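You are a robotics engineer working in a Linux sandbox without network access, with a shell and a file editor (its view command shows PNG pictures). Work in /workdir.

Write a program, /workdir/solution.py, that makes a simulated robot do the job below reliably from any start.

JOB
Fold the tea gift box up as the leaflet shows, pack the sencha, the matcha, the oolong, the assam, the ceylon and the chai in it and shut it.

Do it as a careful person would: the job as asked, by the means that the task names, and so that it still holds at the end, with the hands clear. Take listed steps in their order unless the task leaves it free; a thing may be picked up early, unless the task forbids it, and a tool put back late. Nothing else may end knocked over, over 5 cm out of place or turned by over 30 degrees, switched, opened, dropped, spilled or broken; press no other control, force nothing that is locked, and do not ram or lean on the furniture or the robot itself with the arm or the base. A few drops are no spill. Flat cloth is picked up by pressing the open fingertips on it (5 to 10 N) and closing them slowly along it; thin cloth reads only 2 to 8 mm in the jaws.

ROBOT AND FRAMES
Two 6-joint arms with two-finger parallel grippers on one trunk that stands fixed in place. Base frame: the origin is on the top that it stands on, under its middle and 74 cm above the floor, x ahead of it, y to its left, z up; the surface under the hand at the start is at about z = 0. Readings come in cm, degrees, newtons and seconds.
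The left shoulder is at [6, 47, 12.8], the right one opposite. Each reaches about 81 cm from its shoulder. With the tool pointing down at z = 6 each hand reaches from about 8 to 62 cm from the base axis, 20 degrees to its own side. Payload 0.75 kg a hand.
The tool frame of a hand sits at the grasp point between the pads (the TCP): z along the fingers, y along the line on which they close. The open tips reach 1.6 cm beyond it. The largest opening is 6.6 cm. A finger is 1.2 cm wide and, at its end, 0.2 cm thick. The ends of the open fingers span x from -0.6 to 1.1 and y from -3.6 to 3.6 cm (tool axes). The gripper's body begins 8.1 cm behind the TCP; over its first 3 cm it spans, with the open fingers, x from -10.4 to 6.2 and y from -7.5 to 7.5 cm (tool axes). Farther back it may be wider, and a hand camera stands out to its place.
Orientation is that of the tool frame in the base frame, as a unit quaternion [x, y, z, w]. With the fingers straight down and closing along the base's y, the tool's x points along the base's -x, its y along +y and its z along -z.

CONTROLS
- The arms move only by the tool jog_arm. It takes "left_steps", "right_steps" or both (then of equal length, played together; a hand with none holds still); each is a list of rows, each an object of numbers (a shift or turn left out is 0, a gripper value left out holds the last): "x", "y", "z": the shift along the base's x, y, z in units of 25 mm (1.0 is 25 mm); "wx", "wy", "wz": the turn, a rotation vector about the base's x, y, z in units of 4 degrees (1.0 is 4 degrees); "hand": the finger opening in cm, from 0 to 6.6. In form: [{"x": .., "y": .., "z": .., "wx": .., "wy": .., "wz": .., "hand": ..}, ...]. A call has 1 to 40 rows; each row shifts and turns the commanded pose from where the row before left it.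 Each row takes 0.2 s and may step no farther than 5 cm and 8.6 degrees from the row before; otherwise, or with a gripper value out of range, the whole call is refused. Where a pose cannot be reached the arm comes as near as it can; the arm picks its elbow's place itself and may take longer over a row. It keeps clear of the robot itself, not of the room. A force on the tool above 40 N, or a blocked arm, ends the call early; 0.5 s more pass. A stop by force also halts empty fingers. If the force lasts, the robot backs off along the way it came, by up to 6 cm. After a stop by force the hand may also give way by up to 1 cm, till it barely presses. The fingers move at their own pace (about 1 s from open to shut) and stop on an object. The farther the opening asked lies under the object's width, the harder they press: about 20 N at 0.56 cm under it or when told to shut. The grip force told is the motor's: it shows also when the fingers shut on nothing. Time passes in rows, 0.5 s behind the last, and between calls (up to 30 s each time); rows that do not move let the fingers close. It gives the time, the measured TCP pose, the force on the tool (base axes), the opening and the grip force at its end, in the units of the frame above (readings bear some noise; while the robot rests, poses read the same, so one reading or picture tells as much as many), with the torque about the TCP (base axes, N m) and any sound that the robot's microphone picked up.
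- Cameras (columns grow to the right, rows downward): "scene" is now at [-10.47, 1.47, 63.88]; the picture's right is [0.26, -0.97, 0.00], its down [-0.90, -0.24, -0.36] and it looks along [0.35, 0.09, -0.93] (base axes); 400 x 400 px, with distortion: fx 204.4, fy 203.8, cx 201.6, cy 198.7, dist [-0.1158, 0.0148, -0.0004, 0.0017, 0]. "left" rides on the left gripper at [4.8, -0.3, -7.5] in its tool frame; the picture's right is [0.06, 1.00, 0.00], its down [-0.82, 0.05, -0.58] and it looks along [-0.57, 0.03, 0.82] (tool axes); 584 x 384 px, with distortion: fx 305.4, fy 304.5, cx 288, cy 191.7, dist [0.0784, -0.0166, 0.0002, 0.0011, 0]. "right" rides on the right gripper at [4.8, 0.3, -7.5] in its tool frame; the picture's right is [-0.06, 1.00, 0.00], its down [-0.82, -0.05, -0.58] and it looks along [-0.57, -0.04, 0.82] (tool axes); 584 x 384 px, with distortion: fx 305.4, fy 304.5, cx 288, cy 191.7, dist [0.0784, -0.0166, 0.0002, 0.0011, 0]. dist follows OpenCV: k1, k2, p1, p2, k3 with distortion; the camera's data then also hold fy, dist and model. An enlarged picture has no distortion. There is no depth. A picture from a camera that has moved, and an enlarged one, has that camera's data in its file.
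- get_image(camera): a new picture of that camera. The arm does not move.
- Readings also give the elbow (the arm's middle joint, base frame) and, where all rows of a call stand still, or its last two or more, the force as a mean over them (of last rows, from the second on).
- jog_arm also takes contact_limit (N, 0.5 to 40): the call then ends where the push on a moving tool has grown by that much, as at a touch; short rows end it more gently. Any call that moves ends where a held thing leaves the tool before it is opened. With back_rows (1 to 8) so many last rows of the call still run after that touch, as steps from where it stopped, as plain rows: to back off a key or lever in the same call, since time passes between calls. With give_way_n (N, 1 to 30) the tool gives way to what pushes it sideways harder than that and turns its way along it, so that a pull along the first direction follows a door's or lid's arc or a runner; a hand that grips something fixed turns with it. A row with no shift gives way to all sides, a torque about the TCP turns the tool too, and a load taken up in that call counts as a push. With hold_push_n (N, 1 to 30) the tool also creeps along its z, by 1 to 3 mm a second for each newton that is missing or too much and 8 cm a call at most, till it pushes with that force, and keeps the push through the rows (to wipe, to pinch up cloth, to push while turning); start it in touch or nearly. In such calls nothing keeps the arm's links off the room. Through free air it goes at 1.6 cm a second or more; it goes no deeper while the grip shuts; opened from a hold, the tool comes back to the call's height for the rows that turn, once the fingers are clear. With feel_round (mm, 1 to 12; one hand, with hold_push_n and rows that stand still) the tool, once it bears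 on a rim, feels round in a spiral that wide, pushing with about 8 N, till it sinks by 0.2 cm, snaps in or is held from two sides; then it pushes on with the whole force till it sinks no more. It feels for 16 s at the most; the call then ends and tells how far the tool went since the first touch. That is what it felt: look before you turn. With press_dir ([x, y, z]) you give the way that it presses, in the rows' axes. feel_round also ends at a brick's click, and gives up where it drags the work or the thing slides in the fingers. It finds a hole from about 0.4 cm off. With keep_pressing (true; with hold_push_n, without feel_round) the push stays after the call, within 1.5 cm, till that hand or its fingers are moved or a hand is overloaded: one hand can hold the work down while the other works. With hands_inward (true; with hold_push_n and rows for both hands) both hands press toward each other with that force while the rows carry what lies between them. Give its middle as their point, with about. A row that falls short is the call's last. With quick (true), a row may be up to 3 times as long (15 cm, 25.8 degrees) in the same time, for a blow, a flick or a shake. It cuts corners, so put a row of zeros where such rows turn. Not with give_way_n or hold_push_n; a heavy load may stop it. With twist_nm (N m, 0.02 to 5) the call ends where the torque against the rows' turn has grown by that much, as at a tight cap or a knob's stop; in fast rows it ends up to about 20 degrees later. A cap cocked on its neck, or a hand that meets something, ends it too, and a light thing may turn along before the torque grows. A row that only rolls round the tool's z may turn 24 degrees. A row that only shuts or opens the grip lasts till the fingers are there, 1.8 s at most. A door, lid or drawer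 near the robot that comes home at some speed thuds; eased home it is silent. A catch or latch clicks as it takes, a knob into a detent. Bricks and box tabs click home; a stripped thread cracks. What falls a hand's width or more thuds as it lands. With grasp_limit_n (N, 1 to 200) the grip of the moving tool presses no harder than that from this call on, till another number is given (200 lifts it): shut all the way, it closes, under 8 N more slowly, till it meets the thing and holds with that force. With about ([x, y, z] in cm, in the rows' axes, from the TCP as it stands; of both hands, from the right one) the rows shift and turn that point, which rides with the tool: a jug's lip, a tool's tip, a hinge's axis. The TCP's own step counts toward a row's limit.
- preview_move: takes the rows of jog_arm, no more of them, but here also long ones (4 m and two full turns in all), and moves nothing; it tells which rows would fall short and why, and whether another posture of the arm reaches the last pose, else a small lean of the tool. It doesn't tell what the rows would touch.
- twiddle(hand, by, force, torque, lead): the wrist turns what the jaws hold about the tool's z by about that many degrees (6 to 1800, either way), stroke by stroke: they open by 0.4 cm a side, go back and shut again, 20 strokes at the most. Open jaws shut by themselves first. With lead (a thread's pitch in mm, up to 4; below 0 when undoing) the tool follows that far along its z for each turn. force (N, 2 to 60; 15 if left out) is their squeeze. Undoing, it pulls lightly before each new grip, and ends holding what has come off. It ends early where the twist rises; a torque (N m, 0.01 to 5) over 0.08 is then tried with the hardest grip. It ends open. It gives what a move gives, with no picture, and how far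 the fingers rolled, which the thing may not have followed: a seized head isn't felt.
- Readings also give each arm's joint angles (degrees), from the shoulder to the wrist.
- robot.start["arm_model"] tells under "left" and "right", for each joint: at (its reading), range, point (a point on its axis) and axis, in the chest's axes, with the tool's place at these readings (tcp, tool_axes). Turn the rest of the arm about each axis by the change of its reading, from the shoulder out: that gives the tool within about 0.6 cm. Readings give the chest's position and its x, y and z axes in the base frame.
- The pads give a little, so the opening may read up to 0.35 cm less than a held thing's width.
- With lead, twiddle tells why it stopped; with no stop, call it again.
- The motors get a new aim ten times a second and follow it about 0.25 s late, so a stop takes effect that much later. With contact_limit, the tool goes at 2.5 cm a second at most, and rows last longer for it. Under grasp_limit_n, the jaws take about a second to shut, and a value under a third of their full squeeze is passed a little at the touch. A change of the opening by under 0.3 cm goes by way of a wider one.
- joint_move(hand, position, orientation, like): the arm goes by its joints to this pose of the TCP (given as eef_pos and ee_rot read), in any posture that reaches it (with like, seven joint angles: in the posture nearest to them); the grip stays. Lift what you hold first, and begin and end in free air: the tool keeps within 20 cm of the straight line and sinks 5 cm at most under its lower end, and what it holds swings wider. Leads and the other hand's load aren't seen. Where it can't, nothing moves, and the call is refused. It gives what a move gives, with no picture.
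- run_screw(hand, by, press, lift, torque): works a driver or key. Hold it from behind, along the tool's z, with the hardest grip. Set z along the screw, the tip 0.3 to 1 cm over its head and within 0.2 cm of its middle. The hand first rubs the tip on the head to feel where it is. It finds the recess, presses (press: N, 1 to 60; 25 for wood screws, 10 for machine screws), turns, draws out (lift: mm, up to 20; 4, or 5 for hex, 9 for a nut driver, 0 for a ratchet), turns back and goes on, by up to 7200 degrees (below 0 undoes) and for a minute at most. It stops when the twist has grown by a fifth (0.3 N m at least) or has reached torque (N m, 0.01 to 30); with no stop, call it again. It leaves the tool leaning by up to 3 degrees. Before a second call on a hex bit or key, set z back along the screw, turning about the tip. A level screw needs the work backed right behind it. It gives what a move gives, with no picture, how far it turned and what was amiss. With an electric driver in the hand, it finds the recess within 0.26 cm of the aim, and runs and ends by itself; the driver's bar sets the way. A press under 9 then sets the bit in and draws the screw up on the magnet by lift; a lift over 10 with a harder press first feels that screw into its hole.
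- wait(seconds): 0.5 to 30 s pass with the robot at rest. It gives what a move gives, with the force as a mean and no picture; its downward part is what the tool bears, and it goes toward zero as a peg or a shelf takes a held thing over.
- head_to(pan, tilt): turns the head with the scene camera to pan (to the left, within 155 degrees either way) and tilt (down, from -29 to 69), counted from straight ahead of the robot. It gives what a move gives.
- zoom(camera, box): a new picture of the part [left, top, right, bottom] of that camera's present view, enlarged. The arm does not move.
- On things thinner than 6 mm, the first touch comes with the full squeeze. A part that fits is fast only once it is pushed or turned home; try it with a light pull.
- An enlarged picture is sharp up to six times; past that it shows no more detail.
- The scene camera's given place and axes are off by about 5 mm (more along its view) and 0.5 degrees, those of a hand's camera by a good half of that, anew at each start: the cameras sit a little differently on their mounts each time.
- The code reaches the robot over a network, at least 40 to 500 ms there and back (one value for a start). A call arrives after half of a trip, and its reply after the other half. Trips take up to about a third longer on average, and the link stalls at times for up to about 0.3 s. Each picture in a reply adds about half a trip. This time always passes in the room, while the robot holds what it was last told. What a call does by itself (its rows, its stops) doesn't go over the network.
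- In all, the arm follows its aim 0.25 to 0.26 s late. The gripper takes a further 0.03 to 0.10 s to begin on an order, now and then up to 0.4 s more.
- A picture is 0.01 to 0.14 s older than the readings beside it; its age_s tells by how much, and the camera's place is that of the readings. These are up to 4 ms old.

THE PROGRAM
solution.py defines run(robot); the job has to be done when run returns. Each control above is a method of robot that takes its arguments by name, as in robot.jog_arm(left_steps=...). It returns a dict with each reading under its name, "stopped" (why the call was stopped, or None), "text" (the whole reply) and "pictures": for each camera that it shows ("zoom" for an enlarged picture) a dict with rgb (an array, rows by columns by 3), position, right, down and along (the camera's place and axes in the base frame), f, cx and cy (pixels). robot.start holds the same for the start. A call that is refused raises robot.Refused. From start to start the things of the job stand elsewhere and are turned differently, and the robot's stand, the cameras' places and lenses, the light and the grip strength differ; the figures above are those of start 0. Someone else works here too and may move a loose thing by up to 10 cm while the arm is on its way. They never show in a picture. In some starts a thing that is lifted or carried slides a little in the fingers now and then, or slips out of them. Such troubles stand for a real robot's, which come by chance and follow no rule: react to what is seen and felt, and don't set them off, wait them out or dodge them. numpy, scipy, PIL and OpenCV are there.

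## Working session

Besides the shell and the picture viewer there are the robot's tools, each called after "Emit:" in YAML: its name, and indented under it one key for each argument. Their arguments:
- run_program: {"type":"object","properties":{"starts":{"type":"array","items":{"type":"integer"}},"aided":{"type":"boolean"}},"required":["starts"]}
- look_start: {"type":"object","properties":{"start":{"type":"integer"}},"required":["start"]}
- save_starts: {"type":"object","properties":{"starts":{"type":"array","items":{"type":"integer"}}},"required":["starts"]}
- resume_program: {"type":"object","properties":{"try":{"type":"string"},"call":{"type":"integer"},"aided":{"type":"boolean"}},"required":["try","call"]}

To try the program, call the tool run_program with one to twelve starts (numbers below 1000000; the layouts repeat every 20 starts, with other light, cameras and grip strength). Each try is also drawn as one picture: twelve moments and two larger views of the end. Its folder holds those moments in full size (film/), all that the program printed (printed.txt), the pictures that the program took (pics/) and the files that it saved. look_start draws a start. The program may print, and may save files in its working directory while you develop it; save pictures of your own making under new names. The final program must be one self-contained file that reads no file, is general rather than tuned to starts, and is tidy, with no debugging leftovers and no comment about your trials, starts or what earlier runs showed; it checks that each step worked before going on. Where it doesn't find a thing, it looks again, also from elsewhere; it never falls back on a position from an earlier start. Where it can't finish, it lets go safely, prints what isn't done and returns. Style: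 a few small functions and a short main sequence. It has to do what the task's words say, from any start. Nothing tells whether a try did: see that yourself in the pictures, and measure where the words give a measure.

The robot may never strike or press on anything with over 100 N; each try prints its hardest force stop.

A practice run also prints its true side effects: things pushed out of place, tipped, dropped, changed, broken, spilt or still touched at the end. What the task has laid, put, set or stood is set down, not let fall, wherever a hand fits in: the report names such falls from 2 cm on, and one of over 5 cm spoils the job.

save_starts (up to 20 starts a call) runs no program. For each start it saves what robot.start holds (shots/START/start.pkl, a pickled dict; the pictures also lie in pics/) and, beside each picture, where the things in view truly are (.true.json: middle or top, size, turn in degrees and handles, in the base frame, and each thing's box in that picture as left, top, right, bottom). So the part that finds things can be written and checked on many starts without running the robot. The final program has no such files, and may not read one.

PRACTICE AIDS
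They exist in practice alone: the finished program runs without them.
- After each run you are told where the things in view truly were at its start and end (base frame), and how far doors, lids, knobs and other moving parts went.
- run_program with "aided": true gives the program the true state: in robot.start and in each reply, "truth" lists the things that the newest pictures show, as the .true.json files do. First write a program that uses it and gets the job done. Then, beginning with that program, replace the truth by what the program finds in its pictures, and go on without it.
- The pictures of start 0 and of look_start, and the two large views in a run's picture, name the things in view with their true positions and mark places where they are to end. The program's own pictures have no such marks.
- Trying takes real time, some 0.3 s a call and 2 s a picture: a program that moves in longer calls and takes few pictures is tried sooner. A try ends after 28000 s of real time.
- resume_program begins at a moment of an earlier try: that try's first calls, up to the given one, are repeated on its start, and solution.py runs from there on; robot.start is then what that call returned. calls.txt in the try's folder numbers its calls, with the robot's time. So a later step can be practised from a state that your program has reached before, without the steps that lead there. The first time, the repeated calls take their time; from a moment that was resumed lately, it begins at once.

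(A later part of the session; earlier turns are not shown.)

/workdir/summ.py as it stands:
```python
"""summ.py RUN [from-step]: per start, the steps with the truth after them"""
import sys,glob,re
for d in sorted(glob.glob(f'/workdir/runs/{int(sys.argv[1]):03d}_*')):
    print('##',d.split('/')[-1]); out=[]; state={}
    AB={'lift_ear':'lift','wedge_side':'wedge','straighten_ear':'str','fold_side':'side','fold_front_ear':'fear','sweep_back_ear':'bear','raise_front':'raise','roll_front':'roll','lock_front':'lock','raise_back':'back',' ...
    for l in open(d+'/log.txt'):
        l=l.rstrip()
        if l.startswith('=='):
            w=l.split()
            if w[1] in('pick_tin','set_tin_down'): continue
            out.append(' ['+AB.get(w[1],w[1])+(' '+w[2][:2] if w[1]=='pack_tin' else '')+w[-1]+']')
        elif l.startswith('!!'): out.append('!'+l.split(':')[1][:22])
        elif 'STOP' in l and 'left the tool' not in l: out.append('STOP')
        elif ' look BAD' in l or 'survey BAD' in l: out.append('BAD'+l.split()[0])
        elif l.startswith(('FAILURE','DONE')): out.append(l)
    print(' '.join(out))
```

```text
truly, at the end (base frame, cm): tea gift box middle [13.4, 10.1, 0.2], turned -93.0 degrees; tea gift box inside top [13.6, 10.1, 0.3], turned -93.0 degrees; tea gift box left side middle [13.8, 18.3, 2.4], turned to 89.7 degrees (shut 90.0, open 0.0); tea gift box left back ear middle [20.0, 15.4, 2.4], turned to 90.5 degrees (shut 90.0, open 0.0); tea gift box left lid wing middle [14.3, 17.6, 2.7], turned to 96.1 degrees (shut 90.0, open 0.0); orange t-shirt middle [41.0, 52.3, 2.2], its own corners (two of the hem, then the upper outer ends) [[38.7, 57.3, 0.3], [41.6, 51.9, 0.2], [34.8, 49.1, 0.1], [52.5, 56.7, 0.2]], the middle of its top edge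 [44.5, 47.8, 0.2], 22% lying open; tea gift box back wall middle [20.2, 9.8, 2.4], turned to 87.5 degrees (shut 90.0, open 0.0); tea gift box lid middle [14.1, 10.1, 4.4], turned to 94.9 degrees (shut 90.0, open 0.0); tea gift box right side middle [13.0, 2.0, 2.4], turned to 89.7 degrees (shut 90.0, open 0.0); tea gift box right back ear middle [19.4, 4.2, 2.4], turned to 90.7 degrees (shut 90.0, open 0.0); tea gift box right lid wing middle [13.6, 2.5, 2.7], turned to 93.8 degrees (shut 90.0, open 0.0); tea gift box wall top middle [7.1, 10.4, 4.7], turned to 84.0 degrees (shut 90.0, open 0.0); tea gift box lid flap middle [7.9, 10.4, 2.3], turned to 84.8 degrees (shut 90.0, open 0.0); tea gift box inner wall middle [7.5, 10.4, 2.5], turned to 95.0 degrees (shut 90.0, open 0.0); tea gift box front wall middle [6.8, 10.5, 2.4], turned to 89.4 degrees (shut 90.0, open 0.0); teal shorts middle [16.4, 70.5, 1.8], its own corners (two of the hem, then the upper outer ends) [[10.8, 71.4, 0.1], [20.5, 72.1, 0.1], [27.8, 71.3, 0.2], [20.8, 67.9, 0.1]], the middle of its top edge [28.2, 65.2, 0.6], 41% lying open
truly, parts that move: tea gift box left back ear turns from 90 (shut) to 0 (open) degrees: 0 at the start, -56.5 to 94.4 on the way, 90.5 at the end; tea gift box left lid wing turns from 90 (shut) to 0 (open) degrees: 0 at the start, 0 to 172 on the way, 96.1 at the end; tea gift box left side turns from 90 (shut) to 0 (open) degrees: -0 at the start, -0 to 154.1 on the way, 89.7 at the end; tea gift box left front ear turns from 90 (shut) to 0 (open) degrees: -0 at the start, -56.6 to 127.1 on the way, 89.6 at the end; tea gift box right side turns from 90 (shut) to 0 (open) degrees: -0 at the start, -0 to 143.9 on the way, 89.7 at the end; tea gift box right front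 ear turns from 90 (shut) to 0 (open) degrees: -0 at the start, -21.4 to 114.4 on the way, 89.6 at the end; tea gift box right back ear turns from 90 (shut) to 0 (open) degrees: 0 at the start, -21.4 to 94.8 on the way, 90.7 at the end; tea gift box front wall turns from 90 (shut) to 0 (open) degrees: -0 at the start, -0 to 90.5 on the way, 89.4 at the end
```

```bash
cd /workdir; python3 summ.py 075 | cut -c1-260 | head -120; wc -l base.py vis.py see.py find.py tins.py arm.py job.py dbg.py
```

```text
## 075_start20
 [wedge#11]  [lift#11]  [lift#19]  [str#32]  [side#36]  [seesaw#44]  [side#56]  [fear#66]  [fear#75]  [raise#84]  [roll#96]  [lock#103]  [bear#116]  [bear#122]  [back#128]  [flap#140]  [wing#150]  [wing#159] ! a move was stopped  [back_off#177] ! a move was st
## 075_start21
 [wedge#11]  [lift#11]  [str#25]  [side#29]  [seesaw#37]  [side#49]  [fear#60]  [fear#69]  [raise#79]  [roll#91]  [lock#99]  [bear#112]  [bear#118]  [back#125]  [flap#137]  [wing#147]  [wing#156]  [tin se#168]  [tin ma#183]  [tin oo#198]  [tin as#211]  [tin ce
## 075_start22
 [wedge#11]  [lift#11]  [str#25]  [side#29]  [seesaw#38]  [side#50]  [fear#61]  [fear#70]  [raise#80]  [roll#93]  [lock#100]  [bear#113]  [bear#120]  [back#127]  [flap#139]  [wing#149]  [wing#158] ! a move was stopped  [back_off#177] ! a move was stopped  [bac
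## 075_start23
 [wedge#11]  [lift#11]  [str#25]  [side#29]  [seesaw#38]  [side#50]  [fear#59]  [fear#68]  [raise#78]  [roll#92]  [lock#100]  [bear#113]  [bear#120]  [back#127]  [flap#139]  [wing#149]  [wing#158] ! a move was stopped  [back_off#192] ! a move was stopped FAILU
## 075_start24
 [wedge#11]  [lift#11] BAD#25  [str#25] BAD#29  [side#29] BAD#30  [seesaw#36]  [side#48]  [fear#59]  [fear#68]  [raise#77]  [roll#91]  [lock#99]  [bear#112]  [bear#118]  [back#125]  [flap#137]  [wing#148]  [wing#157]  [wing#167]  [tin se#178]  [tin ma#197]  [t
## 075_start25
 [wedge#11]  [lift#11]  [str#25]  [side#29]  [seesaw#38]  [side#50]  [fear#61]  [fear#70]  [raise#80]  [roll#93]  [lock#100]  [bear#111]  [bear#117]  [back#124]  [flap#136]  [wing#145]  [wing#152] ! a move was stopped  [back_off#171] ! a move was stopped  [bac
## 075_start26
 [wedge#11]  [lift#11]  [str#25]  [side#29]  [seesaw#36]  [side#48]  [fear#58]  [fear#67]  [raise#76]  [roll#88]  [lock#95]  [bear#108]  [bear#114]  [back#121]  [flap#133]  [wing#142]  [wing#151] ! the tin isn't in the   [back_off#178]  [tin se#186]  [tin ma#2
## 075_start28
 [wedge#11]  [lift#11]  [str#25]  [side#29]  [seesaw#37]  [side#49]  [fear#60]  [fear#69]  [raise#78]  [roll#90]  [lock#98]  [bear#111]  [bear#118]  [back#125]  [flap#137]  [wing#148]  [wing#158]  [tin se#196] ! the tin is out of rea  [back_off#273] ! the tin 
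## 075_start32
 [wedge#11]  [lift#11]  [str#25]  [side#29]  [seesaw#37]  [side#49]  [fear#60]  [fear#69]  [raise#78]  [roll#93]  [lock#100]  [bear#111]  [bear#115]  [back#122]  [flap#134]  [wing#143]  [wing#152] ! a move was stopped  [back_off#170] ! a move was stopped  [bac
## 075_start33
 [wedge#11]  [lift#11]  [str#25]  [side#29]  [seesaw#36]  [side#48]  [fear#59]  [fear#68]  [raise#77]  [raise#89]  [roll#101]  [lock#108]  [bear#121]  [bear#127]  [back#133]  [flap#145]  [wing#154]  [wing#163]  [tin se#176]  [tin ma#191]  [tin oo#206]  [tin as
## 075_start35
 [wedge#11]  [lift#11]  [str#25]  [side#29]  [seesaw#36]  [side#48]  [fear#59]  [fear#68]  [raise#77]  [roll#91]  [lock#98]  [bear#111]  [bear#117]  [back#121]  [flap#133]  [wing#142]  [wing#151]  [tin se#190]  [tin ma#242]  [tin oo#303]  [tin as#318]  [tin ce
## 075_start38
 [wedge#11]  [lift#11]  [str#25]  [side#29]  [seesaw#37]  [side#49]  [fear#59]  [fear#68]  [raise#77]  [roll#89]  [lock#96]  [bear#109]  [bear#115]  [back#122]  [flap#134]  [wing#144]  [wing#152] ! a move was stopped  [back_off#168] STOP ! a move was stopped  
   52 base.py
  223 vis.py
  107 see.py
   21 find.py
   42 tins.py
  289 arm.py
  741 job.py
  131 dbg.py
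 1606 total
```

```bash
cd /workdir; cat base.py arm.py; cat e4.py
```

```text
import re
from collections import namedtuple
from contextlib import suppress
from itertools import product

import cv2
import numpy as np
from scipy.linalg import block_diag
from scipy.ndimage import gaussian_filter1d, map_coordinates, maximum_filter1d
from scipy.optimize import least_squares, linear_sum_assignment
from scipy.spatial.transform import Rotation

SIDE = {"left": 1, "right": -1}
UP = np.array([0.0, 0.0, 1.0])

# ---------------------------------------------------------------- geometry


def unit(v):
    return np.asarray(v, float) / np.linalg.norm(v)


def turn(axis, degrees):
    return cv2.Rodrigues(unit(axis) * np.radians(degrees))[0]


def pose(position, axes=np.eye(3)):
    frame = np.eye(4)
    frame[:3, :3], frame[:3, 3] = axes, position
    return frame


def turn_about(point, axis, degrees):
    axes = turn(axis, degrees)
    return pose(point - axes @ point, axes)


def carry(frame, points):
    return np.asarray(points, float) @ frame[:3, :3].T + frame[:3, 3]


def nudge(six, pivot):
    """A shift (cm) and a turn (rotation vector, degrees) about the pivot."""
    axes = cv2.Rodrigues(np.radians(six[3:]))[0]
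    return pose(six[:3] + pivot - axes @ pivot, axes)


def between(start, end):
    """The shift and turn that take one pose to another."""
    return np.r_[end[:3, 3] - start[:3, 3], Rotation.from_matrix(end[:3, :3] @ start[:3, :3].T).as_rotvec(degrees=True)]


# ---------------------------------------------------------------- the arms

JOINTS = [0, 1, 3, 4, 5, 6]  # the third of the seven readings is no joint
LAG = np.array([0.2, 0.55, 0.55, 0.4, 0.45, 0.25])  # degrees that friction keeps each joint behind its aim
STIFFNESS = np.array([1.2, 4.5, 4.5, 2.0, 3.0, 1.0])  # N m per degree
PLAY = np.diag([0.08, 0.08, 0.08, 0.4, 0.4, 0.3]) ** 2  # how far the hand strays from its calibration
TIP = np.array([0.39, 0.0, 1.56])  # the middle of the shut fingers' end, in the tool frame
OPEN = 6.6
MAST_BERTH = 12.0  # how far a passing hand keeps from the trunk

# A stretch of a hand's way: the tool's true pose at its end, its push there (N), cm a row, the jaws' opening.
Leg = namedtuple("Leg", "pose push step width", defaults=(np.zeros(3), 4.0, None))


class Failure(Exception):
    """A step of the job can't be done."""


def as_row(step):
    return dict(zip(("x", "y", "z", "wx", "wy", "wz"), (step / [2.5, 2.5, 2.5, 4, 4, 4]).tolist()))


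def finger_edges(width):
    """Points on the fingers' outlines as the hand camera sees them, the edges' directions and the finger's side."""
    lines = [((0.88, 0, 1.55), (-0.1, 0, 1.57)), ((-0.1, 0, 1.57), (-1.6, 0.41, -2.5)),
             ((1.49, 1.51, -1.5), (0.88, 0.2, 1.55))]
    rows = [(((1 - t) * a + t * b + (0, width / 2, 0)) * (1, s, 1), (b - a) * (1, s, 1), s)
            for s in (1, -1) for a, b in np.array(lines) for t in np.linspace(0.15, 0.85, 10)]
    return map(np.array, zip(*rows))


def camera_mount(view, tool, width):
    """The hand camera's place in the tool frame, found from where the fingers show."""
    mount = np.linalg.inv(tool) @ view.place
    points, along, side = finger_edges(width)
    shift = np.zeros(3)
    for reach in (25, 10, 4):
        at, on, *moved = (view.pixels(points + d, pose(shift) @ mount) for d in (0, 0.01 * along, *(-0.01 * np.eye(3))))
        normal = (on - at) @ [[0, 1], [-1, 0]] * side[:, None]
        normal /= np.linalg.norm(normal, axis=1, keepdims=True)
        steps = np.arange(-reach, reach + 1)
        light = sample(view.light, at[:, None] + steps[None, :, None] * normal[:, None])
        rise = np.maximum(np.diff(light), 0) * (light[:, :-1] < 0.5)
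        peak = rise * (np.abs(np.arange(2 * reach) - rise.argmax(1)[:, None]) <= 2)
        off = peak @ (steps[:-1] + 0.5) / (peak.sum(1) + 1e-9)
        slopes = np.stack([((m - at) * normal).sum(1) / 0.01 for m in moved], 1)
        good = peak.sum(1) > 0.1
        shift += least_squares(lambda d: np.r_[(slopes @ d - off)[good], (shift + d) / 0.3], np.zeros(3), loss="cauchy").x
    return pose(shift) @ mount


class Arm:
    """One arm: where its hand truly is, and which aims take it along a way."""

    def __init__(self, hand, start):
        self.hand, self.side = hand, SIDE[hand]
        model = start["arm_model"][hand]
        self.zero, self.range, self.axes, self.points = (
            np.array(model[k], float)[JOINTS] for k in ("at", "range", "axis", "point"))
        self.points += start["chest position"]
        self.range[2, 0] = 15  # the elbow is never quite stretched
        self.home = pose(np.add(model["tcp"], start["chest position"]),
                         Rotation.from_matrix(np.transpose(model["tool_axes"])).as_matrix())
        self.bias = np.zeros(9)  # of the six joints and of the arm's foot
        self.bias_spread = np.diag([1.2, 1.2, 1.2, 2.5, 2, 2.5, 0.9, 0.9, 0.3]) ** 2
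        self.stray = np.zeros(6)
        self.sag = np.array([0, -0.5, -0.45, 0, -0.15, 0])  # degrees that its weight takes each joint off its aim
        self.read(start)
        self.restart()
        self.mount = camera_mount(View(start["pictures"][hand]), self.reading, self.width)

    def chain(self, joints):
        """The tool's pose at these joint angles, and how each joint shifts and turns it (per degree)."""
        frame, axes, points = np.eye(4), [], []
        for axis, point, angle in zip(self.axes, self.points, joints - self.zero):
            axes.append(frame[:3, :3] @ axis)
            points.append(carry(frame, point))
            frame = frame @ turn_about(point, axis, angle)
        tool = frame @ self.home
        return tool, np.hstack([np.radians(np.cross(axes, tool[:3, 3] - points)), axes]).T

    def solve(self, target, joints):
        """The joint angles near the given ones that put the tool at the target."""
        weight = np.array([1, 1, 1, 0.3, 0.3, 0.3])
        for _ in range(40):
            tool, slopes = self.chain(joints)
            miss, slopes = between(tool, target) * weight, slopes * weight[:, None]
            if np.abs(miss).max() < 0.004:
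                break
            step = np.linalg.solve(slopes.T @ slopes + 2e-4 * np.eye(6), slopes.T @ miss)
            joints = np.clip(joints + step / max(1, np.abs(step).max() / 15), *self.range.T)
        return joints

    def true_pose(self, joints):
        tool = pose(self.bias[6:]) @ self.chain(joints + self.bias[:6])[0]
        return nudge(self.stray, tool[:3, 3]) @ tool

    def joints_for(self, target, joints):
        target = pose(-self.bias[6:]) @ nudge(-self.stray, target[:3, 3]) @ target
        return self.solve(target, joints + self.bias[:6]) - self.bias[:6]

    def read(self, reply):
        self.reading = pose(reply[self.hand + "_eef_pos"], Rotation.from_quat(reply[self.hand + "_ee_rot"]).as_matrix())
        self.joints = self.solve(self.reading, np.array(reply[self.hand + "_joint angles"])[JOINTS])
        self.tool = self.true_pose(self.joints)
        self.width = reply[self.hand + "_width"]
        self.force = np.array(reply[self.hand + "_wrist_force"])

    def row(self, leg):
        """The row that takes the tool to the end of a short leg, in spite of friction."""
        wish = self.joints_for(leg.pose, self.wish)
        lean = np.degrees(self.chain(wish)[1][:3].T @ leg.push) / 100 / STIFFNESS
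        self.drag = np.clip(self.drag + (wish + lean - self.wish - self.lean) / 0.12, -1, 1)
        self.wish, self.lean, self.goal, self.push = wish, lean, leg.pose, leg.push
        step = between(self.aim, self.chain(wish + lean + LAG * self.drag + self.sag)[0])
        step /= max(1, np.linalg.norm(step[:3]) / 4.9, np.linalg.norm(step[3:]) / 8.5)
        self.aim = nudge(step, self.aim[:3, 3]) @ self.aim
        return as_row(step) if leg.width is None else as_row(step) | {"hand": float(leg.width)}

    def divide(self, way):
        """The way in legs of one row each."""
        legs = [Leg(self.goal, self.push)]
        for leg in way:
            start, push = legs[-1][:2]
            span = between(start, leg.pose)
            count = max(np.linalg.norm(span[:3]) / leg.step, np.linalg.norm(span[3:]) / 7,
                        np.linalg.norm(leg.push - push) / 7, 0.01)
            legs += [leg._replace(pose=nudge(span * t, start[:3, 3]) @ start, push=push + t * (leg.push - push))
                     for t in np.linspace(0, 1, int(np.ceil(count)) + 1)[1:]]
        return legs[1:]

    def restart(self):
        """Goes on from where the arm stands."""
        self.aim, self.goal, self.wish = self.reading, self.tool, self.joints
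        self.push, self.lean, self.drag = np.zeros(3), np.zeros(6), np.zeros(6)

    def learn_sag(self):
        """After a move through free air: aims off by what the joints fell short."""
        self.sag = np.clip(self.sag + 0.5 * np.clip(self.wish - self.joints, -0.6, 0.6), -1.5, 1.5)

    def tip(self, offset=0.0):
        return carry(self.tool, TIP + (0, offset, 0))


def hand_pose(tip, pointing, closing, offset=0.0):
    """The tool's pose with the fingers' end (or a point `offset` beside it) at `tip`."""
    z = unit(pointing)
    y = unit(closing - z * np.dot(closing, z))
    axes = np.column_stack([np.cross(y, z), y, z])
    return pose(tip - axes @ (TIP + (0, offset, 0)), axes)


class Station:
    """The robot with its two arms, and what is known of the box."""

    def __init__(self, robot):
        self.robot = robot
        self.arms = {hand: Arm(hand, robot.start) for hand in SIDE}
        self.overview = View(robot.start["pictures"]["scene"])
        self.scene_shift = np.eye(4)
        self.clicks = 0
        self.box = {name: 0.0 for name in NAMES[1:]}

    def take(self, reply):
        self.clicks += str(reply.get("heard")).count("click")
        for arm in self.arms.values():
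            arm.read(reply)
        return reply

    def frame(self, panel="floor", **angles):
        """Where a panel is, or where it would be with these creases folded so."""
        return panel_frames({**self.box, **angles})[panel]

    def spot(self, hand, x, y, z):
        """A point given in the box's axes, with y counted toward the hand's own side."""
        return carry(self.frame(), (x, SIDE[hand] * y, z))

    def finger(self, hand, tip, tilt, swing, twist=None, offset=0.0):
        """The hand's pose with its fingers' end at `tip`.

        It leans by `tilt` toward its own side, turned by `swing` toward the lid. The jaws' line is turned
        by `twist` in the same way; `offset` picks a point on it, outward from the middle."""
        s = SIDE[hand]
        lean, jaws = (turn(UP, self.box["yaw"] - s * a)[:, 1] for a in (swing, swing if twist is None else twist))
        pointing = -UP * np.cos(np.radians(tilt)) - s * lean * np.sin(np.radians(tilt))
        return hand_pose(tip, pointing, jaws, s * offset)

    def over(self, hand, target, height=7.0, width=None):
        """A way up, across at that height and down to the target."""
        def raised(at):
            return pose(UP * max(0.0, height + 3.3 * abs(at[2, 1]) - carry(at, TIP)[2])) @ at

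        if np.abs(between(self.arms[hand].goal, target)).max() < 1:
            return [Leg(target, width=width)]
        start, end = raised(self.arms[hand].goal), raised(target)
        half_way = nudge(between(start, end) / 2, start[:3, 3]) @ start
        if start[:3, 0] @ end[:3, 0] < -0.6:  # the wrist turns the way round that it can
            half_way = self.finger(hand, carry(half_way, TIP), 0, 0, 90)
        half_way[0, 3] = max(half_way[0, 3], np.sqrt(max(0, MAST_BERTH ** 2 - half_way[1, 3] ** 2)))
        return [Leg(start), Leg(half_way), Leg(end, width=width), Leg(target, step=3)]

    def move(self, ways, free=False, laden=False, most=None):
        """Takes hands along their ways, side by side. With `free` they end in free air; `most` limits their push."""
        limit = {"contact_limit": most} if most else {}
        todo = {hand: self.arms[hand].divide(way) for hand, way in ways.items() if way}
        while todo:
            done = min(40, max(map(len, todo.values())))
            reply = self.take(self.robot.jog_arm(**limit, **{
                hand + "_steps": [*map(self.arms[hand].row, legs[:done]), *[{"x": 0}] * (done - len(legs))]
                for hand, legs in todo.items()}))
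            if reply["stopped"] or "out of reach" in reply["text"]:
                holds = {hand: [Leg(arm.goal, arm.push)] for hand, arm in self.arms.items() if hand not in todo and arm.push.any()}
                for arm in self.arms.values():
                    arm.restart()
                if laden or "left the tool" not in reply["text"]:
                    raise Failure("a move was stopped")
                done = int(re.search(r"row (\d+)", reply["text"])[1])  # a finger only lost its touch with the card
                todo = {hand: legs[min(done, len(legs)) - 1:] for hand, legs in todo.items()} | holds
            else:
                todo = {hand: legs[done:] for hand, legs in todo.items() if legs[done:]}
        for hand in ways if free else ():
            self.arms[hand].learn_sag()

    def can_reach(self, hand, targets):
        arm = self.arms[hand]
        aims = [arm.aim] + [arm.chain(arm.joints_for(target, arm.wish) + arm.sag)[0] for target in targets]
        rows = [as_row(between(*pair)) for pair in zip(aims, aims[1:])]
        return "short" not in self.robot.preview_move(**{hand + "_steps": rows})["text"]

    def renew_aim(self, hand):
        """Tells a hand in free air its aim outright; a broken-off call leaves it in doubt."""
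        aim = self.arms[hand].aim
        with suppress(self.robot.Refused):
            self.take(self.robot.joint_move(hand=hand, position=aim[:3, 3].tolist(),
                                            orientation=Rotation.from_matrix(aim[:3, :3]).as_quat().tolist(),
                                            like=np.insert(self.arms[hand].joints, 2, 0).tolist()))

    def settle(self, hand, within=0.12):
        """Corrects a hand that stands in free air till it is at its goal."""
        arm = self.arms[hand]
        for _ in range(2):
            if np.linalg.norm(arm.tool[:3, 3] - arm.goal[:3, 3]) > within:
                self.move({hand: [Leg(arm.goal)]}, free=True)

    def hand_view(self, hand):
        arm = self.arms[hand]
        view = View(self.robot.get_image(camera=hand)["pictures"][hand])
        view.place = arm.tool @ arm.mount
        return view

    def scene_view(self, points):
        """An enlarged picture of the part of the scene that holds these points."""
        pixels = self.overview.pixels(points, self.scene_shift @ self.overview.place)
        middle, half = (pixels.max(0) + pixels.min(0)) / 2, np.ptp(pixels, axis=0).max() / 2 + 6
        box = np.clip(np.r_[middle - half, middle + half], 0, np.tile(self.overview.light.shape[::-1], 2))
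        return View(self.robot.zoom(camera="scene", box=box.astype(int).tolist())["pictures"]["zoom"], self.scene_shift)

    def look(self, panels=(), guesses=()):
        """Finds anew where the box lies and how far these panels are folded; `guesses` are other ways it may stand."""
        for _ in range(2):
            states = [{**self.box, **guess} for guess in ({}, *guesses)]
            view = self.scene_view(np.vstack([box_corners(state) for state in states]))
            fits = [fit_folds(view, place_box(view, state, 5), panels) for state in states]
            _, quality, state = max(fits, key=lambda fit: fit[0])
            if quality > 0.33:
                self.box = state
                return quality
            view = self.scene_view(np.vstack([box_corners(self.box) + shift for shift in ((12, 12, 0), (-12, -12, 0))]))
            self.box = place_box(view, self.box, 14)
        raise Failure("the box isn't seen")

    def calibrate(self, hand):
        """Learns from the blank in the hand's picture how the arm truly stands."""
        arm = self.arms[hand]
        arm.stray = np.zeros(6)
        view = self.hand_view(hand)
        view.place = arm.true_pose(arm.joints) @ arm.mount
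        tool = arm.true_pose(arm.joints)
        slopes = np.hstack([arm.chain(arm.joints)[1], np.eye(6)[:, :3]])
        spread = slopes @ arm.bias_spread @ slopes.T + PLAY
        _, shift, quality, left = fit_box(view, self.box, {}, spread, tool[:3, 3])
        seen = shift @ tool
        gain = arm.bias_spread @ slopes.T @ np.linalg.inv(spread)
        arm.bias += gain @ between(tool, seen)
        arm.bias_spread -= gain @ (spread - left) @ gain.T
        arm.stray = between(arm.true_pose(arm.joints), seen)
        arm.tool = seen
        arm.goal = arm.true_pose(arm.wish)
        return quality, between(tool, seen), arm.stray
def hinder(st,k):
    global roomy_grip
    tins=survey(st); keep=roomy_grip
    for h,name,to,stance in (('left',('sencha','oolong')[k],((6,35.1),(11.9,36.7))[k],((85,55)[k],27)),('right',('matcha','assam')[k],((0.5,-6.6),(3.6,-5.8))[k],(95,-35))):
        roomy_grip=lambda *a:(stance,5.1)
        try:
            pick_tin(st,h,tins[name],[]); set_tin_down(st,h,np.array([*to,0.]),stance); park(st)
        except Failure: back_off(st,h)
    roomy_grip=keep
def main(st):
    get_ready(st); k=int(st.box['y']*1000)%4; fold_sides(st); fold_front(st); fold_back(st)
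    if k<2: log('HINDER',k); hinder(st,k)
    pack_tins(st); shut_box(st)
```

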